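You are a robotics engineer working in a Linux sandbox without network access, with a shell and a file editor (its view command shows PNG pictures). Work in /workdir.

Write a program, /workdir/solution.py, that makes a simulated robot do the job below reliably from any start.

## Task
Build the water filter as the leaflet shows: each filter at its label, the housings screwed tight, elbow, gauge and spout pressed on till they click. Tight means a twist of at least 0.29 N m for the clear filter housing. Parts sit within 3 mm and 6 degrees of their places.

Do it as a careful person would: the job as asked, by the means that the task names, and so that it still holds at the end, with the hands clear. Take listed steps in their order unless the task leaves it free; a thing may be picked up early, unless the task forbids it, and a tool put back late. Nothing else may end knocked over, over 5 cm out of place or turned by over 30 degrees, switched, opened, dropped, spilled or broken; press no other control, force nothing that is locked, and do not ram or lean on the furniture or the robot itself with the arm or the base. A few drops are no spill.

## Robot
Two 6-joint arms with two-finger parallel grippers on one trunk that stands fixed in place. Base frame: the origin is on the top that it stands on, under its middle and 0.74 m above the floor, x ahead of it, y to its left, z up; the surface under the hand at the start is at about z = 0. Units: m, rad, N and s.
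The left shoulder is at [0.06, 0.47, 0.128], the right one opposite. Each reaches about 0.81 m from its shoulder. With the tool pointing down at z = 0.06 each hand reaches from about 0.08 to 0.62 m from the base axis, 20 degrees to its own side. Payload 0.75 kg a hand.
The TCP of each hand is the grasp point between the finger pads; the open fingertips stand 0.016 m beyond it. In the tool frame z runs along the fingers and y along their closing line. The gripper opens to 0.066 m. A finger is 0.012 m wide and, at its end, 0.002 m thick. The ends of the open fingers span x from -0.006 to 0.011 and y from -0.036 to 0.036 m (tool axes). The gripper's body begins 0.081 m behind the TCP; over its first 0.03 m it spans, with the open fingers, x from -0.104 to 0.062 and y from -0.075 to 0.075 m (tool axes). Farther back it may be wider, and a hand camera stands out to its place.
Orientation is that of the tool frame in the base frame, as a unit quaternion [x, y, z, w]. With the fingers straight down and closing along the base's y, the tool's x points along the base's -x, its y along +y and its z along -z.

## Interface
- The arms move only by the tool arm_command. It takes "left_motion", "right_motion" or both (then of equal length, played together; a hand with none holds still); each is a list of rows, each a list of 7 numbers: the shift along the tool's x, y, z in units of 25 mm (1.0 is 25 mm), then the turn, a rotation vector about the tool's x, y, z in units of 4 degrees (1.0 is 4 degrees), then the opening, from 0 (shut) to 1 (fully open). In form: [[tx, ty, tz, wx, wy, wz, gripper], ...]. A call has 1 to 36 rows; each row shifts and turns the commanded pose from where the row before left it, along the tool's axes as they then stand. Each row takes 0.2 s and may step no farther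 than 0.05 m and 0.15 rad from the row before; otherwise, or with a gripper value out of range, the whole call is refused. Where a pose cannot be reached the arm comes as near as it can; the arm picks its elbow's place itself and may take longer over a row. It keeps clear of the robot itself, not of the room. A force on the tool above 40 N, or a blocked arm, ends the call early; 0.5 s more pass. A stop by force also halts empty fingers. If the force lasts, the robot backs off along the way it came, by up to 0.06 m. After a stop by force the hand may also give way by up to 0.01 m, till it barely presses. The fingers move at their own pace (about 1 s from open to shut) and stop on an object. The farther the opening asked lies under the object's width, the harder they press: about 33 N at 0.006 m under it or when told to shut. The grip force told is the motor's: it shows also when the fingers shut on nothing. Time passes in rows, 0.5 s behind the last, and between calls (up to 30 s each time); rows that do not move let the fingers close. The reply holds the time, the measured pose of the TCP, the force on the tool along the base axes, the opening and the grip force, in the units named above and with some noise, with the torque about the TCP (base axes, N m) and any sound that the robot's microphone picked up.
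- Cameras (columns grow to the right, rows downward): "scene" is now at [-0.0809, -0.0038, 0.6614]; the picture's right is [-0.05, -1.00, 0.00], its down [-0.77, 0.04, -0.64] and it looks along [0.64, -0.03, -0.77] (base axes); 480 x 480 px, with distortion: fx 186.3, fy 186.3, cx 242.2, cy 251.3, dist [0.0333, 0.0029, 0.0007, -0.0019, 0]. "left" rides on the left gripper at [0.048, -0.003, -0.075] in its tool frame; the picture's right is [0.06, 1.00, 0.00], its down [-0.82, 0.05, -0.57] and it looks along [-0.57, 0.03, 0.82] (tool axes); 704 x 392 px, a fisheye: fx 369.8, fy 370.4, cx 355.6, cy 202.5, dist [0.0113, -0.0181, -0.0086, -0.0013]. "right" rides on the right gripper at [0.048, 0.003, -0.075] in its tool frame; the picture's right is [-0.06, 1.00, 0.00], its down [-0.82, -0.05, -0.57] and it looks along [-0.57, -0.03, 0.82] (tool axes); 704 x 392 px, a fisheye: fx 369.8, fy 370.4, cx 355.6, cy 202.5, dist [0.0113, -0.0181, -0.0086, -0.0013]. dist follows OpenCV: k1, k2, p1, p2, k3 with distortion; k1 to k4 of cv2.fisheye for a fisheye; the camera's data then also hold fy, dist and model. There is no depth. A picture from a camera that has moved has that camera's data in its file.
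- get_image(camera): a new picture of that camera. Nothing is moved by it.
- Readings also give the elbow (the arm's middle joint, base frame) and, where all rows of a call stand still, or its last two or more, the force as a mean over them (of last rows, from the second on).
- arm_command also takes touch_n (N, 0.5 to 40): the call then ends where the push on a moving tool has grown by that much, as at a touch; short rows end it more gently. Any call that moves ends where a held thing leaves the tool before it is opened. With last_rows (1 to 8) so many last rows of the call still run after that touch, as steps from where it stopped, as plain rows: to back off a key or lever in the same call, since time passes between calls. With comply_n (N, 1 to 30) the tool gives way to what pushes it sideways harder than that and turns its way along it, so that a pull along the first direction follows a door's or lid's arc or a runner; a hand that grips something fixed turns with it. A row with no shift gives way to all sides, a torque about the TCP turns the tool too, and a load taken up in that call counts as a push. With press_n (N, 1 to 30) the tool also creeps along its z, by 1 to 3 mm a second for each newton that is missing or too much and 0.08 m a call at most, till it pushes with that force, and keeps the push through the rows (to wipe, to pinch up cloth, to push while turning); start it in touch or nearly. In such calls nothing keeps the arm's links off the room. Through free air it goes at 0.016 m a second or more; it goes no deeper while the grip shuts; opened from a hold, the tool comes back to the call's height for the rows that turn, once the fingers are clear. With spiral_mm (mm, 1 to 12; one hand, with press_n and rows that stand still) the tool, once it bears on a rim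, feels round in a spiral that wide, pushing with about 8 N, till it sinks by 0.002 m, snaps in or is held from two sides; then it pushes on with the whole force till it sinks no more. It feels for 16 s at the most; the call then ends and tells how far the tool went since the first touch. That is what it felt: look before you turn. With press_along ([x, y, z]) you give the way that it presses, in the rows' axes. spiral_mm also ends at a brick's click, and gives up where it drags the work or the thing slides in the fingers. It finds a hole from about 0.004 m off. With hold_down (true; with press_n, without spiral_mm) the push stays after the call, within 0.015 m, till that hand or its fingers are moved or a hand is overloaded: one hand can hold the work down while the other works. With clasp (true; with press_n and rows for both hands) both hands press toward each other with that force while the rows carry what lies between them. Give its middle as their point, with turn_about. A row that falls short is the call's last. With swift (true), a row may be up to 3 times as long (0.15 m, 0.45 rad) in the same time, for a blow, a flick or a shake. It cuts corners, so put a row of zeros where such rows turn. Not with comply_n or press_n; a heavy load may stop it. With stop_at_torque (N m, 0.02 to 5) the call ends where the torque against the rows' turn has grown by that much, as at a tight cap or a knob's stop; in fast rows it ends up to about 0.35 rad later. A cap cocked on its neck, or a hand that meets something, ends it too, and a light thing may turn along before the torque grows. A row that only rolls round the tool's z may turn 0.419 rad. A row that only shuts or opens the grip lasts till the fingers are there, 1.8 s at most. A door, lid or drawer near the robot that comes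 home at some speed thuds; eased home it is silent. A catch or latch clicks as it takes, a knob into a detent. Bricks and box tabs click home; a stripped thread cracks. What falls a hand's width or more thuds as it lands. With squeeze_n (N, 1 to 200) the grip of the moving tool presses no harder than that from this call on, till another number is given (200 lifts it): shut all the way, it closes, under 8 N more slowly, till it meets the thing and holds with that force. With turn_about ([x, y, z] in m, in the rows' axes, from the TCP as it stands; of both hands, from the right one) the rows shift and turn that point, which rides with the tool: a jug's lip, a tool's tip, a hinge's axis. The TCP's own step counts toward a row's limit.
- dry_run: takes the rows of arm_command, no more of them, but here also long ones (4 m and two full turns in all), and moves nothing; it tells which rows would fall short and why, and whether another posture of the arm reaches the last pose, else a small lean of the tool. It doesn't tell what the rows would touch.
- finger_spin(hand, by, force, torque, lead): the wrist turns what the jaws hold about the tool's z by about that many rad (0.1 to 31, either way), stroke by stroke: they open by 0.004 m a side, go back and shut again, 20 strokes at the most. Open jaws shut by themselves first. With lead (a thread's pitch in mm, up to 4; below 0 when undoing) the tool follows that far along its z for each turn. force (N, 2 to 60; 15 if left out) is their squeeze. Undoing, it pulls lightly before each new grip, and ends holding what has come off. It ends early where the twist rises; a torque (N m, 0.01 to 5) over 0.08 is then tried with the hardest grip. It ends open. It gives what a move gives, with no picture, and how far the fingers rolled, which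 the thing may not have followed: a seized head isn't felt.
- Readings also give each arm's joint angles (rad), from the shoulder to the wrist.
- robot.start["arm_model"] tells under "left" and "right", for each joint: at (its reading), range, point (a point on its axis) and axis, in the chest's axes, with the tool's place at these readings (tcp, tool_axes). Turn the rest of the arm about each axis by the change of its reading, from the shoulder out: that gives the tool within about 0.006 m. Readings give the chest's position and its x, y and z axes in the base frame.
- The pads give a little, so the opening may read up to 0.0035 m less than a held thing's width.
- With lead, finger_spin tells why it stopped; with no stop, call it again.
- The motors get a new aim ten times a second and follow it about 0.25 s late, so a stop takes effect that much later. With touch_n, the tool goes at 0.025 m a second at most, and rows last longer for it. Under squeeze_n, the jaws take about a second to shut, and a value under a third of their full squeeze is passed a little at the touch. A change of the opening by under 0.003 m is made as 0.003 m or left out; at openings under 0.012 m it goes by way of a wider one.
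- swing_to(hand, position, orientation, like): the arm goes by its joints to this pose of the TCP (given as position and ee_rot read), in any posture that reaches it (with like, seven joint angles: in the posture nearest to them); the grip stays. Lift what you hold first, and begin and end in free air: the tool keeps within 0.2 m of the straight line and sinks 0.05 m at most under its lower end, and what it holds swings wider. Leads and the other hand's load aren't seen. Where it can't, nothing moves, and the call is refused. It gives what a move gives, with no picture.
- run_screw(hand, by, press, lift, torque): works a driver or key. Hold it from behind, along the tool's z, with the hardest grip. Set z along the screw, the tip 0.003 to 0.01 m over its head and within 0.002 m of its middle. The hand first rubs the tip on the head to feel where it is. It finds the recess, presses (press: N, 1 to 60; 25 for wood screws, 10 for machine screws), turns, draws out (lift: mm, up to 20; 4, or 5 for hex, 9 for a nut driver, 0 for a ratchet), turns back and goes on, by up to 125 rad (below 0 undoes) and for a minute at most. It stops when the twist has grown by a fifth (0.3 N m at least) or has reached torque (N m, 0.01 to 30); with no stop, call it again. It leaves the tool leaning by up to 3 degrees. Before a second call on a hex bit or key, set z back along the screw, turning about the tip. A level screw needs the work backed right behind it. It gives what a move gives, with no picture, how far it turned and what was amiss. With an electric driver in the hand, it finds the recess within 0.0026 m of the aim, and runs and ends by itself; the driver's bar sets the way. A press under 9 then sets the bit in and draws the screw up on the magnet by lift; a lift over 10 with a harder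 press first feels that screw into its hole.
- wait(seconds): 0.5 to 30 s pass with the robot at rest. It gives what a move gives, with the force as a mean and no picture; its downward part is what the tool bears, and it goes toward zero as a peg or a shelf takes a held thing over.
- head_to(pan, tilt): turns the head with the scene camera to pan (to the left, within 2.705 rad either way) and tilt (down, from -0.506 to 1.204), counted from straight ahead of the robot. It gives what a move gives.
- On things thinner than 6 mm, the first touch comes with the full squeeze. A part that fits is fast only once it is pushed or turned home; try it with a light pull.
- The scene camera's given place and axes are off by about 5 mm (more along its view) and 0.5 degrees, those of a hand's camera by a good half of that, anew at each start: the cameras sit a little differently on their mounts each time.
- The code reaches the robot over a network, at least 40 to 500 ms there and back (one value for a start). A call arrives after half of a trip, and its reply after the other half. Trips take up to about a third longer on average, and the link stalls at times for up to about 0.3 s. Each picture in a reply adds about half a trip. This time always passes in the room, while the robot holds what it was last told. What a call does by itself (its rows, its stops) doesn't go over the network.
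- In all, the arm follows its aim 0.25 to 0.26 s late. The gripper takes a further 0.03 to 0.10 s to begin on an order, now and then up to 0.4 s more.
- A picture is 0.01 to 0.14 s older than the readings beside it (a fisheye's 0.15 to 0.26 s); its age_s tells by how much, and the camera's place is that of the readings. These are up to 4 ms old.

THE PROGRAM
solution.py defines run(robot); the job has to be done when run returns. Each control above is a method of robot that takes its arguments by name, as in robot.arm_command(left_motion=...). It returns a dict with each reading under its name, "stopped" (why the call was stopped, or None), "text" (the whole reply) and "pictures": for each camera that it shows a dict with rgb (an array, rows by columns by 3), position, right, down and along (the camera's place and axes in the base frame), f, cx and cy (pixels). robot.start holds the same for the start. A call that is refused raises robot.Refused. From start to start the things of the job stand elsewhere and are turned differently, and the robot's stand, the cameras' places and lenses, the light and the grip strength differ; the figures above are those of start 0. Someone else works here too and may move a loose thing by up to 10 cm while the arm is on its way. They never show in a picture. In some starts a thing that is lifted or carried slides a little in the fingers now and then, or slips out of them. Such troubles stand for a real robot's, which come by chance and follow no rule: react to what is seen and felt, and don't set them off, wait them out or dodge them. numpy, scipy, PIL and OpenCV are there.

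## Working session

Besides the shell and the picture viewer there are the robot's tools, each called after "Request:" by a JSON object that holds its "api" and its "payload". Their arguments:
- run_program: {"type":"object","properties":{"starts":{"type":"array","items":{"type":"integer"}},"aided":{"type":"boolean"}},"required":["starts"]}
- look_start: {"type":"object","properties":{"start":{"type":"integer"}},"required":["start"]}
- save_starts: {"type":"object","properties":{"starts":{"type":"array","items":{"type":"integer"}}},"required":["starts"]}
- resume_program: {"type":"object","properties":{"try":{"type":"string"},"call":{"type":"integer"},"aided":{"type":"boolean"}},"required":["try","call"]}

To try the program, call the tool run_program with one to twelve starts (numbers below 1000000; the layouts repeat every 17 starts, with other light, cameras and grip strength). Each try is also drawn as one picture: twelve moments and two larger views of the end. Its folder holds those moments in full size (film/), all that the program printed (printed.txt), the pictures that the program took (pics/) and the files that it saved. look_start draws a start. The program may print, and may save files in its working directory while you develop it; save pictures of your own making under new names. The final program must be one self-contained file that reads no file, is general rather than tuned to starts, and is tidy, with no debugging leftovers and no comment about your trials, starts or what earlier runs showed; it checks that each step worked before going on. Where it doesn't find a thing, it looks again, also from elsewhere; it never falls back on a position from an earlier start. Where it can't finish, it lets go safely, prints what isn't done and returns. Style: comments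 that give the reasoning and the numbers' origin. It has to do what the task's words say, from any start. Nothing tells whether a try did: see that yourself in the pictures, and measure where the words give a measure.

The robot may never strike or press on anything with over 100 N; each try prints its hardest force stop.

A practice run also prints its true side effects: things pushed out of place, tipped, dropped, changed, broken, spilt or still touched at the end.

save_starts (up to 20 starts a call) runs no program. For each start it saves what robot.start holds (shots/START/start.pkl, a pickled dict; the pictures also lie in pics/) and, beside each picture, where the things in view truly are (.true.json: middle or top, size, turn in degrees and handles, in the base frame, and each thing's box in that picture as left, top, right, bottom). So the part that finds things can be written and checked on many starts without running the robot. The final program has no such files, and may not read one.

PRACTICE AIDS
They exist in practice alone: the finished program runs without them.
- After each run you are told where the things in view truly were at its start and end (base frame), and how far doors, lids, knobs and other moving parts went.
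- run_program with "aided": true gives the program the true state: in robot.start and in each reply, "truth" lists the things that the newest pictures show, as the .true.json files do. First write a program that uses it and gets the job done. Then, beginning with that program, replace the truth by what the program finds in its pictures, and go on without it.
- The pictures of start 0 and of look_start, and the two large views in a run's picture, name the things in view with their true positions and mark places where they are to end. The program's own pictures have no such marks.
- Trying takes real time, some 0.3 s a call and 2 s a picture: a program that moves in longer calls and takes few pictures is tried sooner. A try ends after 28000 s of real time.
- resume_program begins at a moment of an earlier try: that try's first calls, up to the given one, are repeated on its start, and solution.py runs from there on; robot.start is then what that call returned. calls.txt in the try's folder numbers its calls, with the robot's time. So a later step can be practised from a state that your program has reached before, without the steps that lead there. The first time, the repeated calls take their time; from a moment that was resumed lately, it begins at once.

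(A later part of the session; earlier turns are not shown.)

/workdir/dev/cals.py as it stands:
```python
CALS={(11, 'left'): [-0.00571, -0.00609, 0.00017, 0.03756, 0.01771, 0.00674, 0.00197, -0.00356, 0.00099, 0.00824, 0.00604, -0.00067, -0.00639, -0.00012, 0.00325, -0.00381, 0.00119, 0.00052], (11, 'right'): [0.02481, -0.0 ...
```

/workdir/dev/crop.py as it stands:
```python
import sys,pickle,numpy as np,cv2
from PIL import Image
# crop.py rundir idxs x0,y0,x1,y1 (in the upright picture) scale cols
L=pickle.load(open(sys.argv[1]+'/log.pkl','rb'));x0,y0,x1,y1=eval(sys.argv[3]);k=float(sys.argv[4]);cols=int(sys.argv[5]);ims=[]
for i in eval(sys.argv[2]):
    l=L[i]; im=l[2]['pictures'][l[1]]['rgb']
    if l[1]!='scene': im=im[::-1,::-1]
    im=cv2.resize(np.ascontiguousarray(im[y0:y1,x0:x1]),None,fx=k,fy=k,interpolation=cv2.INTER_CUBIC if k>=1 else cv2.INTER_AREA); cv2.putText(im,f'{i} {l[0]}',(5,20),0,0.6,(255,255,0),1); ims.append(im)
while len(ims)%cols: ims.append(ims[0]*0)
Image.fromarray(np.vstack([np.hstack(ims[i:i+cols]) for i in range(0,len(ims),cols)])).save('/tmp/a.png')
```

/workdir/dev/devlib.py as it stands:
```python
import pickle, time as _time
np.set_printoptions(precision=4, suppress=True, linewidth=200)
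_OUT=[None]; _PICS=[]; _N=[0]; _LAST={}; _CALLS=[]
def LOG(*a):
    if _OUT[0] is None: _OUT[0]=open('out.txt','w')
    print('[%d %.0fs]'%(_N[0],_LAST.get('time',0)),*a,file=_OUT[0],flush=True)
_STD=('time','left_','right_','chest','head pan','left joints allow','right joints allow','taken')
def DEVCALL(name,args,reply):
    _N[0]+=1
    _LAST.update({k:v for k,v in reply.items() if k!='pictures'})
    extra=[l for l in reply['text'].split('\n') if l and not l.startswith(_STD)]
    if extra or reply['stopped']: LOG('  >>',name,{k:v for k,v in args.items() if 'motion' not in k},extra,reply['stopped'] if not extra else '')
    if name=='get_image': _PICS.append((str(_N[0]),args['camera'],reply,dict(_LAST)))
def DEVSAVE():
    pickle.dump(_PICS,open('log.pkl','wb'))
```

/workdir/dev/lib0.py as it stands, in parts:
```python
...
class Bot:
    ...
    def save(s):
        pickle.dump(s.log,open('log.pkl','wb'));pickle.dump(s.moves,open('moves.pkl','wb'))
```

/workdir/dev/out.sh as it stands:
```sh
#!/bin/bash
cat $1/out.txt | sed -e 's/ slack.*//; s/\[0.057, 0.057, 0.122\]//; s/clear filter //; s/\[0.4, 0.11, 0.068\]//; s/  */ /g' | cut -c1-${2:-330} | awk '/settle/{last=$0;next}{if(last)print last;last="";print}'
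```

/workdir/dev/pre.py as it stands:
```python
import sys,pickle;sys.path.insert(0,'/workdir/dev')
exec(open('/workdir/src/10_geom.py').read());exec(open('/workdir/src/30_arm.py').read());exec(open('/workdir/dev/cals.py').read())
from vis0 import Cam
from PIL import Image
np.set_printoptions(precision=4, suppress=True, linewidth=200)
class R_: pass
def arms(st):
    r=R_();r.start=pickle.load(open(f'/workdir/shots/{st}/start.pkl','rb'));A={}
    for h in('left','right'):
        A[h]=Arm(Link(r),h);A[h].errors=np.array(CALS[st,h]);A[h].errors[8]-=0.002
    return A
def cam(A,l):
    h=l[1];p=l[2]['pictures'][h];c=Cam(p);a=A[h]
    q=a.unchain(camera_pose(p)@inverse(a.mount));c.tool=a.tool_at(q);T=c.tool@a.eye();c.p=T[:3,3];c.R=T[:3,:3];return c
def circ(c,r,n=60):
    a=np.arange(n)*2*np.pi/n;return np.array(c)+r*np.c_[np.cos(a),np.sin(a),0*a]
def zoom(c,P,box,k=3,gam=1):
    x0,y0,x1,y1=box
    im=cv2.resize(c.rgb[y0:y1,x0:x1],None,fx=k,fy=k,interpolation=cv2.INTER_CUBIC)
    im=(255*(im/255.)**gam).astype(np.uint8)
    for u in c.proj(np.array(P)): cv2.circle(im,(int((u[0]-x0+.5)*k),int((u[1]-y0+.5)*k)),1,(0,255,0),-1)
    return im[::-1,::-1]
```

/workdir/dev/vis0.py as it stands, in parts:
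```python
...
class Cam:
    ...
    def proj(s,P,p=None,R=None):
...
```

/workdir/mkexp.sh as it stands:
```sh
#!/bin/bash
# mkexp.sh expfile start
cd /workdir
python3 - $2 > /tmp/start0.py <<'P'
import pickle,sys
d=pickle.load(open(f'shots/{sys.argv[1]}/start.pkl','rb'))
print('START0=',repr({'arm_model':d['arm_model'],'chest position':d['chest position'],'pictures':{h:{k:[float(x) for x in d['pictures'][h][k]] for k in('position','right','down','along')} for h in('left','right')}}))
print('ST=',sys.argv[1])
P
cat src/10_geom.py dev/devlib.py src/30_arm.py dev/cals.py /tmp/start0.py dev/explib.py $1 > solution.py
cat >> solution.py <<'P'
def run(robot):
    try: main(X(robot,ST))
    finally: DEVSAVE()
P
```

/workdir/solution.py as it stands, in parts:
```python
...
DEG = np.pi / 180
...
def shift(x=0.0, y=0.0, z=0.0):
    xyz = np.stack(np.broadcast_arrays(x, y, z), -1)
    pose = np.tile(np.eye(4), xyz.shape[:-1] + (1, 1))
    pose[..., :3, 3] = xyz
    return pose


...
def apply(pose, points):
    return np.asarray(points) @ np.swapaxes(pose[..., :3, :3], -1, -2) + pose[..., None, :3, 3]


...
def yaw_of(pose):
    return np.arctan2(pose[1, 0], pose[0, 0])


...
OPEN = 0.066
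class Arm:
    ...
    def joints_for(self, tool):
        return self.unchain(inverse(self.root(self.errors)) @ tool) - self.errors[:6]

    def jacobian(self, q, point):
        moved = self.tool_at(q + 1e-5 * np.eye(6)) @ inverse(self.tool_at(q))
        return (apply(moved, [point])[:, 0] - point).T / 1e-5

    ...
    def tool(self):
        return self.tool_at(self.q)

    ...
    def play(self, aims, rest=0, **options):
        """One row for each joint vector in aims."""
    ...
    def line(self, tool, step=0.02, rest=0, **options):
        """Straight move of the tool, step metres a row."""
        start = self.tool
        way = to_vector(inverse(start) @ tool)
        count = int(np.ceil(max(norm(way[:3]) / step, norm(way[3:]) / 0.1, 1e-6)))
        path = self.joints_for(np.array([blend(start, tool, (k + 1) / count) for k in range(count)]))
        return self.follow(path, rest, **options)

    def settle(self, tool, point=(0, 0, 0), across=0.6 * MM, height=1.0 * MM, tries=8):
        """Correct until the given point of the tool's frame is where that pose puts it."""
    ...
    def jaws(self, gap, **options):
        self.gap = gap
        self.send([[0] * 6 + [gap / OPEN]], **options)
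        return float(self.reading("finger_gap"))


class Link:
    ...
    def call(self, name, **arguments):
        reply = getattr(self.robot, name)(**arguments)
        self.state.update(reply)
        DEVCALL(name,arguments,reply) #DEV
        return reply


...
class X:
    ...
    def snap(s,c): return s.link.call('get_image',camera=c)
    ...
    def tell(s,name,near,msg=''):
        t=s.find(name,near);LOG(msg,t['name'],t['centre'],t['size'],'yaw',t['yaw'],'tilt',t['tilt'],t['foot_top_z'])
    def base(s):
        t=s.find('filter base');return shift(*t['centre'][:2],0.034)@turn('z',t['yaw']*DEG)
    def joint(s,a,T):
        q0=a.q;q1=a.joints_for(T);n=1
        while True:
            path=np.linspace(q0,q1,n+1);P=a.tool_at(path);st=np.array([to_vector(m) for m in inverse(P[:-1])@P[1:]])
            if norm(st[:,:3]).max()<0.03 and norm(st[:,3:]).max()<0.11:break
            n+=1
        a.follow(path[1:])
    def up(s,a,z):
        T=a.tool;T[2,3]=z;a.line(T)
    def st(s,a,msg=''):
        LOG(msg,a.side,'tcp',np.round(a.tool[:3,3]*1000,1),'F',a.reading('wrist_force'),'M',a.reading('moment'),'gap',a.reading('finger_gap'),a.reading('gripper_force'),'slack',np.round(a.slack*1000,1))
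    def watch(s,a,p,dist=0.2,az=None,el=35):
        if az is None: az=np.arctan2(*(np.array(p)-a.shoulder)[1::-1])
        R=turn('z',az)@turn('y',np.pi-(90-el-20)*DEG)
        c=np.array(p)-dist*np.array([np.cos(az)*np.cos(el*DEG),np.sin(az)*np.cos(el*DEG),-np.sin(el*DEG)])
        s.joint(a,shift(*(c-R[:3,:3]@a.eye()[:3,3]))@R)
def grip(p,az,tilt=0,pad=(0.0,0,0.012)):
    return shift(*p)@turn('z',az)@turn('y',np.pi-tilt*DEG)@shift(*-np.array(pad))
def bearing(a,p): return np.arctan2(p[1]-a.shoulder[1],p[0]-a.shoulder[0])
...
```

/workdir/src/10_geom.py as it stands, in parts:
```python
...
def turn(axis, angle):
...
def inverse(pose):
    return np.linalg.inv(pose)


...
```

```bash
cd /workdir; dev/out.sh runs/014_start11
```

```text
[5 847s] settle 2 [-0.5 -0.3 -0.3]
[7 850s] 0 1 [ 4.6 1.8 -2.4 -5. 3.6 4.5] [-2.43 -0.17 0.23 -0.62 0.16 0.09]
[8 852s] 0 -2 [-7.5 -0.6 1. 9. -2.4 -9.4] [ 4.85 0.9 0.9 1.23 0.18 -0.22]
[9 854s] 0 1 [ 1.8 -0.1 0.6 -2. -0.4 1.8] [-2.22 0.2 0. -0.35 -0.11 0.06]
[9 854s] K 0 [68.6 66.8 58.1]
[10 855s] 1 1 [ 0. 0.1 0.2 -0. -0.3 0. ] [-0.55 -2.58 -1.73 -0.05 0.15 0.14]
[11 857s] 1 -2 [ 0.1 -0.4 0.2 -0. 0.2 0.1] [ 0.36 6.02 2.09 0.21 -1.66 -0.04]
[12 858s] 1 1 [-0.1 0.3 -0.4 0. 0.1 -2.1] [ 0.13 -3.53 -1.05 -0.22 1.11 0.04]
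[12 858s] K 1 [172.8 203.1 239.7]
[13 860s] 2 1 [ 0.1 -2.9 4. -0. -5.1 2.1] [ 0.09 -3.06 -4.56 0.15 -1.45 -0.02]
[14 862s] 2 -2 [-0.1 6.1 -8.5 0. 11.4 -2.1] [-0.4 5.74 8.77 -0.05 2.95 -0.07]
[15 864s] 2 1 [0. 0. 0. 0. 0. 0.] [ 0.03 -4.37 -6.29 -0.22 -1.78 -0.08]
[15 864s] K 2 [414.4 407.5 419.2]
[16 865s] 3 1 [-1. 0. -0. 2. 0. -1.] [-0.19 0.7 1.05 -0.94 0.32 0.03]
[17 867s] 3 -2 [ 2.6 -1.2 1.7 -5. -2.5 3.6] [ 0.64 0.9 0.56 1.89 -0.21 0.12]
[18 868s] 3 1 [0. 0. 0. 0. 0. 0.] [-0.48 -0.26 0.57 -0.87 0.36 -0.04]
[18 868s] K 3 [52.2 53.9 43.3]
[19 870s] 4 1 [ 0. 1.3 -1.8 0. 2.5 -0. ] [ 0.24 0.46 -2.08 0.01 -1.92 -0.09]
[20 872s] 4 -2 [0. 0. 0. 0. 0. 0.] [-0.25 -2.91 2.28 0.02 3.77 0.03]
[21 873s] 4 1 [0. 0. 0. 0. 0. 0.] [-0.27 2.43 0.35 -0.01 -1.52 -0.02]
[21 873s] K 4 [85.4 75.4 60.9]
[22 875s] 5 1 [0. 0. 0. 0. 0. 2.] [ 0.29 0.52 -0.05 -0.56 -0.15 -0.15]
[23 877s] 5 -2 [ 0. 0. 0. 0. 0. -2.] [ 0.14 -0.59 -0.4 0.61 0.08 0.46]
[24 878s] 5 1 [ 0. -0.6 0.9 -0. -1.3 0. ] [ 0.04 -0.15 0.25 0.07 0.06 -0.28]
[24 878s] K 5 [5.3 8. 9.2]
[33 894s] settle 1 [0.7 0.6 1.8]
[34 896s] closed right tcp [ 272. -362.7 44.7] F [ 2.5 1.9 -0.2] M [-0.08 0.09 0.06] gap 0.0165 33.1
[35 896s] inlet elbow [0.27, -0.357, 0.022] [0.038, 0.022, 0.036] yaw -91.0 tilt 0 [0.004, 0.04]
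[37 899s] lifted inlet elbow [0.267, -0.357, 0.177] [0.038, 0.022, 0.036] yaw -91.0 tilt 0 [0.159, 0.195]
[40 908s] down right tcp [151.6 -37.9 40.1] F [ 0.1 -2.9 7.6] M [-0.11 -0.04 0. ] gap 0.0165 32.7
[43 910s] relay inlet elbow [0.148, -0.033, 0.018] [0.038, 0.022, 0.036] yaw -63.0 tilt 0 [0.0, 0.036]
[56 934s] settle 6 [ 0.4 -0.6 0.1]
[57 935s] closed left tcp [150.9 -37.7 39.1] F [ 2.5 -7.5 0. ] M [-0.01 0.04 0. ] gap 0.0165 32.7
[58 935s] inlet elbow [0.149, -0.032, 0.018] [0.038, 0.022, 0.036] yaw -62.0 tilt 0 [0.0, 0.036]
[60 938s] lifted inlet elbow [0.147, -0.031, 0.181] [0.038, 0.022, 0.036] yaw -62.0 tilt 0 [0.163, 0.199]
[60 938s] hold [0.0018 0.0002 0.0389]
[60 938s] [-1.0704 0.0057 2.099 -0.0383 1.0114 2.8342]
[62 944s] >> arm_command {} ['stops so far: 1, the hardest at 40 N', 'stopped in row 13 (right hand): the force on the tool passed its limit at 40 N (the readings are from after the stop); the commanded pose is now the measured one'] 
[63 947s] >> arm_command {} ['stops so far: 1, the hardest at 40 N'] 
[63 947s] settle 0 [-0.8 -0.2 0.6]
[64 948s] >> arm_command {} ['stops so far: 1, the hardest at 40 N'] 
[64 948s] settle 1 [-0.2 -0.4 0.4]
[66 948s] above inlet elbow [0.211, 0.188, 0.071] [0.038, 0.022, 0.036] yaw -44.0 tilt 0 [0.053, 0.089]
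[66 948s] expect [0.2146 0.1818 0.0524]
[67 951s] >> arm_command {} ['stops so far: 1, the hardest at 40 N'] 
[67 951s] on left tcp [214.2 183.1 79.3] F [-0.6 -1.4 2.3] M [ 0.06 0.05 -0.01] gap 0.0165 33.1
[68 951s] inlet elbow [0.211, 0.188, 0.06] [0.038, 0.022, 0.036] yaw -43.0 tilt 3 [0.041, 0.079]
[69 952s] >> arm_command {} ['stops so far: 1, the hardest at 40 N'] 
[69 952s] 2 left tcp [214. 183.1 78.4] F [-0.3 -2.9 1.3] M [-0.18 0. 0.05] gap 0.0165 32.9
[70 952s] inlet elbow [0.21, 0.188, 0.059] [0.038, 0.022, 0.036] yaw -43.0 tilt 3 [0.04, 0.078]
[71 954s] >> arm_command {} ['stops so far: 1, the hardest at 40 N'] 
[71 954s] 5 left tcp [213.5 183.5 77.1] F [ 1.3 -4.3 2.1] M [-0.3 -0.08 0.01] gap 0.0165 33.3
[72 954s] inlet elbow [0.21, 0.188, 0.057] [0.038, 0.022, 0.036] yaw -44.0 tilt 2 [0.039, 0.076]
[73 956s] >> arm_command {} ['stops so far: 1, the hardest at 40 N'] 
[73 956s] 8 left tcp [213.1 183.9 74.3] F [ 1.5 -5. 3.5] M [-0.05 0.04 -0.01] gap 0.0165 32.9
[74 956s] inlet elbow [0.21, 0.188, 0.054] [0.038, 0.022, 0.036] yaw -44.0 tilt 1 [0.036, 0.072]
[75 957s] >> arm_command {} ['stops so far: 1, the hardest at 40 N'] 
[75 957s] 11 left tcp [212.9 183.8 73.1] F [ 0.7 -2.9 15.8] M [ 0.12 0. -0.04] gap 0.0165 33.1
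[76 957s] inlet elbow [0.21, 0.188, 0.053] [0.038, 0.022, 0.036] yaw -44.0 tilt 1 [0.035, 0.071]
[77 959s] >> arm_command {} ['stops so far: 1, the hardest at 40 N'] 
[77 959s] 14 left tcp [212.9 183.8 73. ] F [ 1.1 -1.7 21.6] M [0.12 0.08 0. ] gap 0.0165 32.7
[78 959s] inlet elbow [0.21, 0.188, 0.053] [0.038, 0.022, 0.036] yaw -44.0 tilt 1 [0.035, 0.071]
[79 961s] >> arm_command {} ['heard: snap', 'stops so far: 1, the hardest at 40 N'] 
[79 961s] 18 left tcp [212.8 183.4 72. ] F [ 1.5 -4.2 22.7] M [ 0.09 -0.02 -0.02] gap 0.0165 33.2
[80 961s] inlet elbow [0.21, 0.188, 0.052] [0.038, 0.022, 0.036] yaw -44.0 tilt 0 [0.034, 0.07]
[81 962s] >> arm_command {} ['stops so far: 1, the hardest at 40 N'] 
[81 962s] 22 left tcp [212.7 183.3 71.8] F [ 1.9 -4.3 26.1] M [ 0.14 0.03 -0.02] gap 0.0165 32.9
[82 962s] inlet elbow [0.21, 0.188, 0.052] [0.038, 0.022, 0.036] yaw -44.0 tilt 0 [0.034, 0.07]
[83 964s] >> arm_command {} ['stops so far: 1, the hardest at 40 N'] 
[83 964s] 26 left tcp [212.7 183.3 71.5] F [ 1. -4.3 25. ] M [-0.14 -0.15 -0.05] gap 0.0165 32.9
[84 964s] inlet elbow [0.21, 0.188, 0.052] [0.038, 0.022, 0.036] yaw -44.0 tilt 0 [0.034, 0.07]
[85 965s] >> arm_command {} ['stops so far: 1, the hardest at 40 N'] 
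[86 966s] >> arm_command {} ['stops so far: 1, the hardest at 40 N'] 
[87 968s] >> arm_command {} ['stops so far: 1, the hardest at 40 N'] 
[88 968s] released inlet elbow [0.21, 0.188, 0.052] [0.038, 0.022, 0.036] yaw -44.0 tilt 0 [0.034, 0.07]
[89 970s] >> arm_command {} ['stops so far: 1, the hardest at 40 N'] 
[90 971s] >> arm_command {} ['stops so far: 1, the hardest at 40 N'] 
[91 974s] >> arm_command {} ['stops so far: 1, the hardest at 40 N'] 
[92 975s] >> arm_command {} ['stops so far: 1, the hardest at 40 N'] 
[93 977s] >> arm_command {} ['stops so far: 1, the hardest at 40 N'] 
[94 980s] >> arm_command {} ['stops so far: 1, the hardest at 40 N'] 
[96 983s] >> arm_command {} ['stops so far: 1, the hardest at 40 N'] 
[96 983s] settle 0 [20.7 7. 24.8]
[97 984s] >> arm_command {} ['stops so far: 1, the hardest at 40 N'] 
[97 984s] settle 1 [-22.8 -6.1 -22.3]
[98 985s] >> arm_command {} ['stops so far: 1, the hardest at 40 N'] 
[98 985s] settle 2 [-5.1 -0.9 -3.5]
[99 986s] >> arm_command {} ['stops so far: 1, the hardest at 40 N'] 
[99 986s] settle 3 [0.8 0.2 0.9]
[100 988s] >> arm_command {} ['stops so far: 1, the hardest at 40 N'] 
[100 988s] closed right tcp [ 342.2 -357.9 44.2] F [0.9 0.9 0.5] M [ 0.01 -0.02 -0.03] gap 0.0376 33.3
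[101 988s] pressure gauge [0.346, -0.358, 0.022] [0.04, 0.04, 0.036] yaw -90.0 tilt 0 [0.004, 0.04]
[102 990s] >> arm_command {} ['stops so far: 1, the hardest at 40 N'] 
[103 990s] lifted pressure gauge [0.342, -0.36, 0.178] [0.04, 0.04, 0.036] yaw -91.0 tilt 1 [0.159, 0.196]
[104 994s] >> arm_command {} ['stops so far: 1, the hardest at 40 N'] 
[105 997s] >> arm_command {} ['stops so far: 1, the hardest at 40 N'] 
[106 1000s] >> arm_command {} ['stops so far: 1, the hardest at 40 N'] 
[106 1000s] down right tcp [154. -37.6 39.8] F [ 0.9 -0.4 10. ] M [-0.2 -0.04 0.02] gap 0.0376 33.3
[107 1001s] >> arm_command {} ['stops so far: 1, the hardest at 40 N'] 
[108 1002s] >> arm_command {} ['stops so far: 1, the hardest at 40 N'] 
[109 1002s] relay pressure gauge [0.159, -0.034, 0.018] [0.04, 0.04, 0.036] yaw -61.0 tilt 0 [0.0, 0.036]
[110 1004s] >> arm_command {} ['stops so far: 1, the hardest at 40 N'] 
[111 1006s] >> arm_command {} ['stops so far: 1, the hardest at 40 N'] 
[112 1007s] >> arm_command {} ['stops so far: 1, the hardest at 40 N'] 
[113 1010s] >> arm_command {} ['stops so far: 1, the hardest at 40 N'] 
[114 1013s] >> arm_command {} ['stops so far: 1, the hardest at 40 N'] 
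[116 1016s] >> arm_command {} ['stops so far: 1, the hardest at 40 N'] 
[116 1016s] settle 0 [ 0.6 -1.9 2.5]
[117 1017s] >> arm_command {} ['stops so far: 1, the hardest at 40 N'] 
[117 1017s] settle 1 [ 0.1 0.1 -0.8]
[118 1019s] >> arm_command {} ['stops so far: 1, the hardest at 40 N'] 
[118 1019s] closed left tcp [156.4 -34.6 37. ] F [ 1.3 -5.6 -0.1] M [ 0.02 -0.03 -0.01] gap 0.0385 32.8
[119 1019s] pressure gauge [0.158, -0.033, 0.018] [0.04, 0.04, 0.036] yaw -61.0 tilt 0 [0.0, 0.036]
[120 1022s] >> arm_command {} ['stops so far: 1, the hardest at 40 N'] 
[121 1022s] lifted pressure gauge [0.157, -0.034, 0.178] [0.04, 0.04, 0.036] yaw -61.0 tilt 0 [0.16, 0.197]
[121 1022s] hold [ 0.0011 -0.0007 0.0373]
[121 1022s] [-1.2304 0.0373 2.0657 -0.0305 1.0241 1.3818]
[122 1024s] >> arm_command {} ['stops so far: 1, the hardest at 40 N'] 
[123 1028s] >> arm_command {} ['stops so far: 1, the hardest at 40 N'] 
[124 1031s] >> arm_command {} ['stops so far: 1, the hardest at 40 N'] 
[124 1031s] settle 0 [0.1 0.2 4.6]
[125 1032s] >> arm_command {} ['stops so far: 1, the hardest at 40 N'] 
[125 1032s] settle 1 [ 0.1 -0.1 -1.8]
[126 1033s] >> arm_command {} ['stops so far: 1, the hardest at 40 N'] 
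[126 1033s] settle 2 [ 0.4 -0.6 -0.2]
[127 1034s] >> arm_command {} ['stops so far: 1, the hardest at 40 N'] 
[127 1034s] settle 3 [ 0.5 -0.9 0.8]
[128 1034s] >> arm_command {} ['stops so far: 1, the hardest at 40 N'] 
[128 1034s] settle 4 [-0.4 0.1 0.2]
[130 1034s] above pressure gauge [0.172, 0.158, 0.071] [0.04, 0.04, 0.036] yaw -61.0 tilt 0 [0.053, 0.089]
[130 1034s] expect [0.1707 0.1581 0.0522]
[131 1037s] >> arm_command {} ['stops so far: 1, the hardest at 40 N'] 
[131 1037s] on left tcp [169.8 155.7 84.7] F [-2.5 4.7 16.5] M [-0.41 -0.58 0.07] gap 0.0385 32.6
[132 1037s] pressure gauge [0.172, 0.157, 0.066] [0.04, 0.04, 0.036] yaw -61.0 tilt 1 [0.048, 0.085]
[133 1039s] >> arm_command {} ['stops so far: 1, the hardest at 40 N'] 
[133 1039s] 2 left tcp [169.9 155.7 84.6] F [-3.6 8. 15.2] M [-1.3 -0.96 0.14] gap 0.0385 32.7
[134 1039s] pressure gauge [0.172, 0.157, 0.066] [0.04, 0.04, 0.036] yaw -61.0 tilt 1 [0.048, 0.085]
[135 1041s] >> arm_command {} ['stops so far: 1, the hardest at 40 N'] 
[135 1041s] 5 left tcp [169.9 156.1 84.9] F [-4.6 8.5 16.5] M [-1.36 -1.05 0.14] gap 0.0385 33.4
[136 1041s] pressure gauge [0.172, 0.158, 0.066] [0.04, 0.04, 0.036] yaw -61.0 tilt 1 [0.048, 0.085]
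[137 1042s] >> arm_command {} ['stops so far: 1, the hardest at 40 N'] 
[137 1042s] 8 left tcp [170.1 156.2 84.8] F [-4.5 7.7 20. ] M [-1.6 -1.14 0.11] gap 0.0385 33.1
[138 1042s] pressure gauge [0.172, 0.158, 0.066] [0.04, 0.04, 0.036] yaw -61.0 tilt 1 [0.048, 0.085]
[139 1044s] >> arm_command {} ['stops so far: 1, the hardest at 40 N'] 
[139 1044s] 11 left tcp [170.1 156.2 84.8] F [-4.7 9.3 21. ] M [-1.62 -1.28 0.08] gap 0.0385 32.8
[140 1044s] pressure gauge [0.172, 0.158, 0.067] [0.04, 0.04, 0.036] yaw -61.0 tilt 1 [0.048, 0.085]
[141 1046s] >> arm_command {} ['stops so far: 1, the hardest at 40 N'] 
[141 1046s] 14 left tcp [170. 156. 84.7] F [-5.8 9.4 28.3] M [-1.97 -1.62 0.07] gap 0.0385 33.3
[142 1046s] pressure gauge [0.172, 0.158, 0.066] [0.04, 0.04, 0.036] yaw -61.0 tilt 1 [0.048, 0.085]
[143 1047s] >> arm_command {} ['stops so far: 1, the hardest at 40 N'] 
[143 1047s] 18 left tcp [170. 155.9 84.6] F [-4.9 7.4 32.1] M [-2.19 -1.76 0.17] gap 0.0385 32.8
[144 1047s] pressure gauge [0.172, 0.157, 0.066] [0.04, 0.04, 0.036] yaw -61.0 tilt 1 [0.048, 0.085]
[145 1049s] >> arm_command {} ['stops so far: 2, the hardest at 41 N', 'stopped in row 4 (left hand): the force on the tool passed its limit at 41 N (the readings are from after the stop); the commanded pose is now the measured one'] 
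[145 1049s] 22 left tcp [170.3 155.8 84.9] F [-0.5 0.9 3.5] M [-0.23 -0.29 0.01] gap 0.0385 33.2
[146 1049s] pressure gauge [0.172, 0.157, 0.066] [0.04, 0.04, 0.036] yaw -61.0 tilt 1 [0.048, 0.085]
[147 1050s] >> arm_command {} ['stops so far: 2, the hardest at 41 N'] 
[147 1050s] 26 left tcp [170.2 155.8 84.5] F [-3.4 4.1 29.4] M [-1.78 -1.52 0.12] gap 0.0385 33.1
[148 1050s] pressure gauge [0.172, 0.157, 0.066] [0.04, 0.04, 0.036] yaw -61.0 tilt 1 [0.048, 0.085]
[149 1052s] >> arm_command {} ['stops so far: 2, the hardest at 41 N'] 
[150 1053s] >> arm_command {} ['stops so far: 2, the hardest at 41 N'] 
[151 1054s] >> arm_command {} ['stops so far: 2, the hardest at 41 N'] 
[152 1054s] released pressure gauge [0.172, 0.158, 0.053] [0.04, 0.04, 0.036] yaw -61.0 tilt 0 [0.035, 0.071]
[153 1056s] >> arm_command {} ['stops so far: 2, the hardest at 41 N'] 
[154 1058s] >> arm_command {} ['stops so far: 2, the hardest at 41 N'] 
[155 1061s] >> arm_command {} ['stops so far: 2, the hardest at 41 N'] 
```

```bash
cd /workdir; sed -i "s/'taken')/'taken','stops so far')/" dev/devlib.py; tail -1 runs/014_start11/calls.txt; cat > dev/e7.py <<'E'
KJ=np.array([65,215,410,52,75,9.])
def push(x,a,G,S,n,Fs):
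    for F in Fs:
        T=G.copy();T[2,3]=a.tool[2,3];q=a.joints_for(T)
        a.play([q+[0,0.01,0.002,0,0,0]+a.jacobian(q,S).T@[0,0,-F]/KJ],rest=3);x.st(a,F)
        if 'snap' in x.link.state['text']: break
    a.play([a.q]);x.snap(a.side);x.tell(n,S)
def main(x):
    L,R=x.L,x.R;x.snap('scene');B=x.base()
    S=apply(B,[[-0.17,-0.02,0.037]])[0];L.gap=0
    G=grip(S,yaw_of(B),20,(0.0025,0,0.0145));x.joint(L,shift(z=0.13)@G);L.line(shift(z=0.008)@G,0.015,rest=3);L.settle(shift(z=0.006)@G,across=0.001,height=0.002);L.line(G,0.003,rest=2)
    push(x,L,G,S,'gauge',(3,6,9,12,14,16,18,20,22,24,26))
    x.up(L,0.13);L.jaws(OPEN);x.snap('left');x.tell('gauge',S);x.up(L,0.25)
    # side pictures of the gripper
    T=grip([0.2,0.0,0.27],bearing(L,[0.2,0]),0,(0,0,0));x.joint(L,T)
    x.watch(R,[0.2,0,0.35],0.26,az=1.3,el=0)
    for az,g in((0,OPEN),(0,0),(90,0.03),(-90,0.03),(45,OPEN)):
        L.gap=g;x.joint(L,grip([0.2,0.0,0.27],1.3-np.pi+az*DEG,0,(0,0,0)));x.link.call('wait',seconds=1);x.snap('right')
    L.gap=OPEN;x.joint(L,grip([0.2,0.2,0.27],-1));x.joint(R,grip([0.25,-0.3,0.25],0.5))
    p=np.array([0.476-0.0325-0.006,-0.3635,0.004]);n='spout'
    for az,el in((-0.7,15),(0.2,15),(1.2,15),(1.57,10),(1.0,50),(0,50)):
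        x.watch(R,p+[0.02,0,0.1],0.24,az=az,el=el);x.link.call('wait',seconds=1);x.snap('right')
    x.tell(n,p)
    x.watch(R,p+[0.02,0,0.1],0.24,az=1.0,el=30)
    for az in(1.0,1.57):
        x.watch(R,p+[0.0,0,0.03],0.15,az=az,el=25);x.link.call('wait',seconds=1);x.snap('right')
E
./mkexp.sh dev/e7.py 11 && python3 -m py_compile solution.py && echo ok
```

```text
568 1061.0 s arm_command
ok
```

Request:
{"api": "resume_program", "payload": {"try": "014_start11", "call": 568, "aided": true}}

```text
start 11: the program ran to its end; ended at 1162 s after 58 calls; force stops 2, the hardest at 41 N; side effects: none; picture: runs/015_start11/film.png
truly, at the start (base frame, m): filter base middle [0.272, 0.016, 0.034], turned -61.0 degrees; sealing ring middle [0.288, 0.307, 0.014], turned -90.0 degrees; white sediment filter middle [0.367, -0.265, 0.054], turned -90.0 degrees; sealing ring middle [0.378, 0.307, 0.014], turned -90.0 degrees; black carbon filter middle [0.457, -0.266, 0.054], turned -90.0 degrees; sealing ring middle [0.468, 0.307, 0.014], turned -90.0 degrees; orange resin filter middle [0.277, -0.265, 0.054], turned -90.0 degrees; clear filter housing middle [0.288, 0.403, 0.065], turned -90.0 degrees; clear filter housing middle [0.378, 0.403, 0.065], turned -90.0 degrees; clear filter housing middle [0.468, 0.403, 0.065], turned -90.0 degrees; inlet elbow middle [0.272, -0.357, 0.022], turned -90.0 degrees; pressure gauge middle [0.337, -0.358, 0.022], turned -90.0 degrees; swan neck spout middle [0.464, -0.364, 0.098], turned 90.0 degrees; grey tray middle [0.367, -0.313, 0.01], turned -90.0 degrees; grey tray middle [0.378, 0.355, 0.007], turned -90.0 degrees; water filter leaflet middle [0.623, 0.015, 0.133], turned -90.0 degrees
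truly, at the end (base frame, m): filter base middle [0.271, 0.019, 0.034], turned -61.0 degrees; sealing ring middle [0.238, 0.104, 0.036], turned -60.0 degrees; white sediment filter middle [0.239, 0.103, 0.102], turned -17.0 degrees; black carbon filter middle [0.282, 0.024, 0.102], turned -24.0 degrees; sealing ring middle [0.324, -0.055, 0.036], turned -70.0 degrees; orange resin filter middle [0.285, -0.267, 0.054], turned -89.0 degrees; clear filter housing middle [0.238, 0.103, 0.099], turned 83.0 degrees; clear filter housing middle [0.282, 0.024, 0.099], turned -164.0 degrees; clear filter housing middle [0.474, 0.405, 0.065], turned -91.0 degrees; inlet elbow middle [0.21, 0.188, 0.052], turned -44.0 degrees; pressure gauge middle [0.172, 0.158, 0.052], turned -61.0 degrees; swan neck spout middle [0.476, -0.363, 0.098], turned 91.0 degrees; grey tray middle [0.376, -0.314, 0.01], turned -89.0 degrees; grey tray middle [0.377, 0.356, 0.007], turned -90.0 degrees
```

```bash
cd /workdir; dev/out.sh runs/015_start11;  python3 dev/crop.py runs/015_start11 "[3,5,8,9,10,11,12,13,14,15]" 0,0,704,392 0.7 2
```

```text
[3 1068s] settle 0 [-0.5 -0.2 0.6]
[5 1071s] 3 left tcp [169.6 158.5 88. ] F [-0.1 -0.8 10.5] M [-0.13 0.03 -0.03] gap 0.0 24.8
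[6 1072s] 6 left tcp [169.4 158.7 88. ] F [-0.7 -0.4 12.7] M [-0.05 -0.08 0.01] gap 0.0 24.2
[7 1074s] 9 left tcp [169.3 159.1 87.7] F [-0.3 -0.4 16.3] M [-0.05 -0.06 -0.04] gap 0.0 24.7
[8 1075s] >> arm_command {} ['heard: snap'] 
[8 1075s] 12 left tcp [169.4 159.7 86.7] F [ 0.7 -2.5 14.5] M [-0.04 0.01 0.01] gap 0.0 24.5
[10 1076s] pressure gauge [0.172, 0.158, 0.052] [0.04, 0.04, 0.036] yaw -61.0 tilt 0 [0.034, 0.07]
[13 1079s] pressure gauge [0.172, 0.158, 0.052] [0.04, 0.04, 0.036] yaw -61.0 tilt 0 [0.034, 0.07]
[51 1151s] swan neck spout [0.476, -0.363, 0.098] [0.022, 0.087, 0.191] yaw 91.0 tilt 5 [-0.001, 0.196]
```

View /tmp/a.png

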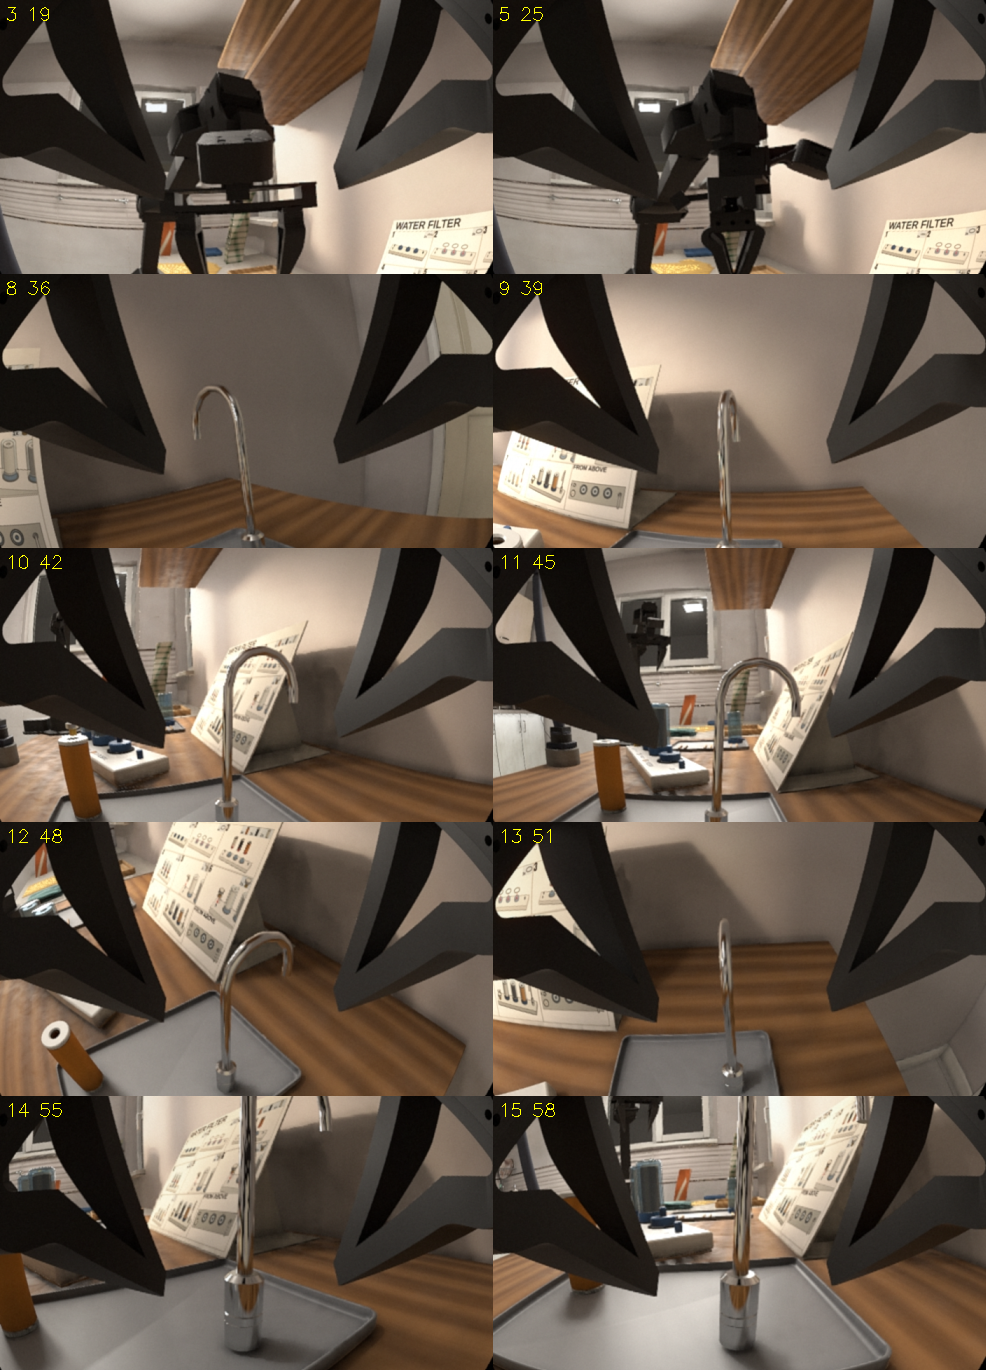

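```bash
cd /workdir; cat >> dev/pre.py <<'E'
def plane(c,T,ax,u0,u1,v0,v1,res=0.4,grid=10,gam=0.6):
    """rectify on plane through T's origin spanned by axes ax=(eu,ev); mm"""
    U,V=np.meshgrid(np.arange(u0,u1,res),np.arange(v1,v0,-res))
    P=(U[...,None]*np.array(ax[0])+V[...,None]*np.array(ax[1]))/1000
    uv=c.proj(P@T[:3,:3].T+T[:3,3]).astype(np.float32)
    im=cv2.remap(c.rgb,uv[...,0],uv[...,1],cv2.INTER_CUBIC);im=(255*(im/255.)**gam).astype(np.uint8)
    for u in range(int(np.ceil(u0/grid))*grid,u1,grid):
        for v in range(int(np.ceil(v0/grid))*grid,v1,grid):
            cv2.circle(im,(int(round((u-u0)/res)),int(round((v1-v)/res))),1 if u%(5*grid) or v%(5*grid) else 3,(0,255,0) if u and v else (255,0,0),-1)
    return im
def toolof(A,h,s):
    a=A[h];a.link.state.update(s);return a.tool
E
cat > dev/b1.py <<'E'
exec(open('/workdir/dev/pre.py').read())
A=arms(11);L=pickle.load(open('/workdir/runs/015_start11/log.pkl','rb'))
ims=[]
for i,ax in((3,(0,1,0)),(4,(0,1,0)),(5,(1,0,0)),(6,(1,0,0))):
    c=cam(A,L[i]);T=toolof(A,'left',L[i][3]);print(apply(inverse(T),[c.p]))
    ims.append(plane(c,T,(ax,(0,0,-1)),-130,110,-25,240,0.5,gam=0.45))
Image.fromarray(np.vstack([np.hstack(ims[:2]),np.hstack(ims[2:])])).save('/tmp/a.png')
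E
python3 dev/b1.py
```

```text
[[-0.2603  0.0005 -0.0843]]
[[-0.2605  0.0007 -0.0868]]
[[ 0.0005 -0.2613 -0.0788]]
[[-0.      0.261  -0.0867]]
```

View /tmp/a.png

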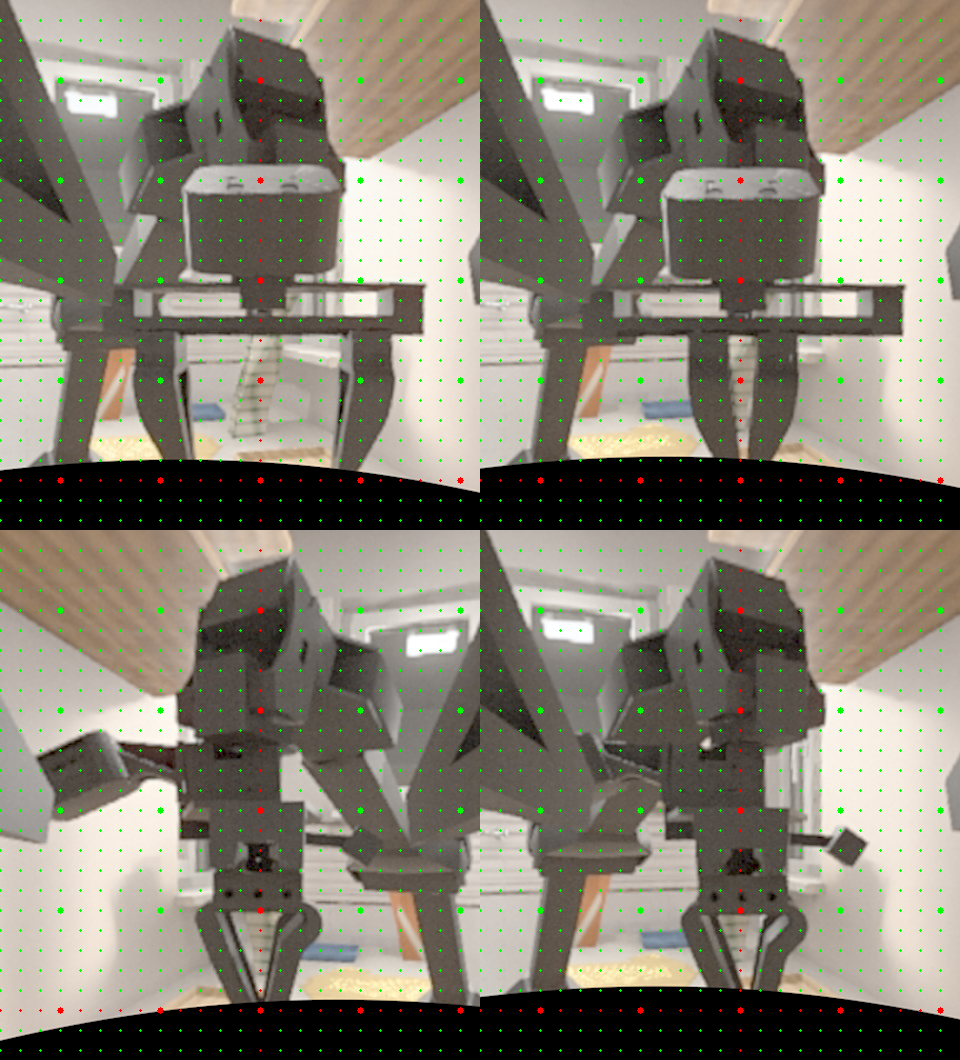

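```bash
cd /workdir; cat > dev/b2.py <<'E'
exec(open('/workdir/dev/pre.py').read())
A=arms(11);L=pickle.load(open('/workdir/runs/015_start11/log.pkl','rb'))
T=shift(0.4355,-0.3635,0.005)@turn('y',4.7*DEG)
a=plane(cam(A,L[11]),T,((1,0,0),(0,0,1)),-30,100,100,210,0.25)
b=plane(cam(A,L[15]),T,((1,0,0),(0,0,1)),-30,30,-10,56,0.15,grid=5)
L=pickle.load(open('/workdir/runs/012_start11/log.pkl','rb'))
print([(i,l[0],l[1][0]) for i,l in enumerate(L)][:16])
c=cam(A,L[7]);T=shift(0.237,0.102,0.087)@turn('z',0.75)
d=plane(c,T,((0,-1,0),(0,0,1)),-45,45,-70,140,0.4)
c=cam(A,L[21]);T=shift(0.238,0.102,0.040)@turn('z',0.75)
e=plane(c,T,((0,-1,0),(0,0,1)),-45,45,-50,160,0.4)
L=pickle.load(open('/workdir/runs/014_start11/log.pkl','rb'))
print([(i,l[0],l[1][0]) for i,l in enumerate(L)])
top=np.hstack([a,b]);bot=np.hstack([d,e]);W=max(top.shape[1],bot.shape[1])
Image.fromarray(np.vstack([np.pad(m,((0,0),(0,W-m.shape[1]),(0,0))) for m in(top,bot)])).save('/tmp/b.png')
E
python3 dev/b2.py; python3 dev/crop.py runs/014_start11 "[1,2,3,4,5,7,8,19,20,22,26,27]" 150,40,550,392 0.8 4
```

```text
[(0, '3', 's'), (1, '8', 'l'), (2, '11', 'l'), (3, '13', 'l'), (4, '24', 'l'), (5, '25', 'r'), (6, '27', 'r'), (7, '29', 'r'), (8, '31', 'r'), (9, '33', 'r'), (10, '35', 'r'), (11, '37', 'r'), (12, '38', 'l'), (13, '40', 'r'), (14, '45', 'r'), (15, '47', 'r')]
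[(0, '1', 's'), (1, '31', 'r'), (2, '35', 'r'), (3, '37', 'r'), (4, '43', 'r'), (5, '49', 'l'), (6, '58', 'l'), (7, '60', 'l'), (8, '65', 'l'), (9, '66', 'r'), (10, '68', 'r'), (11, '70', 'r'), (12, '72', 'r'), (13, '74', 'r'), (14, '76', 'r'), (15, '78', 'r'), (16, '80', 'r'), (17, '82', 'r'), (18, '84', 'r'), (19, '88', 'l'), (20, '95', 'r'), (21, '101', 'r'), (22, '103', 'r'), (23, '109', 'r'), (24, '115', 'l'), (25, '119', 'l'), (26, '121', 'l'), (27, '129', 'l'), (28, '130', 'r'), (29, '132', 'r'), (30, '134', 'r'), (31, '136', 'r'), (32, '138', 'r'), (33, '140', 'r'), (34, '142', 'r'), (35, '144', 'r'), (36, '146', 'r'), (37, '148', 'r'), (38, '152', 'l')]
```

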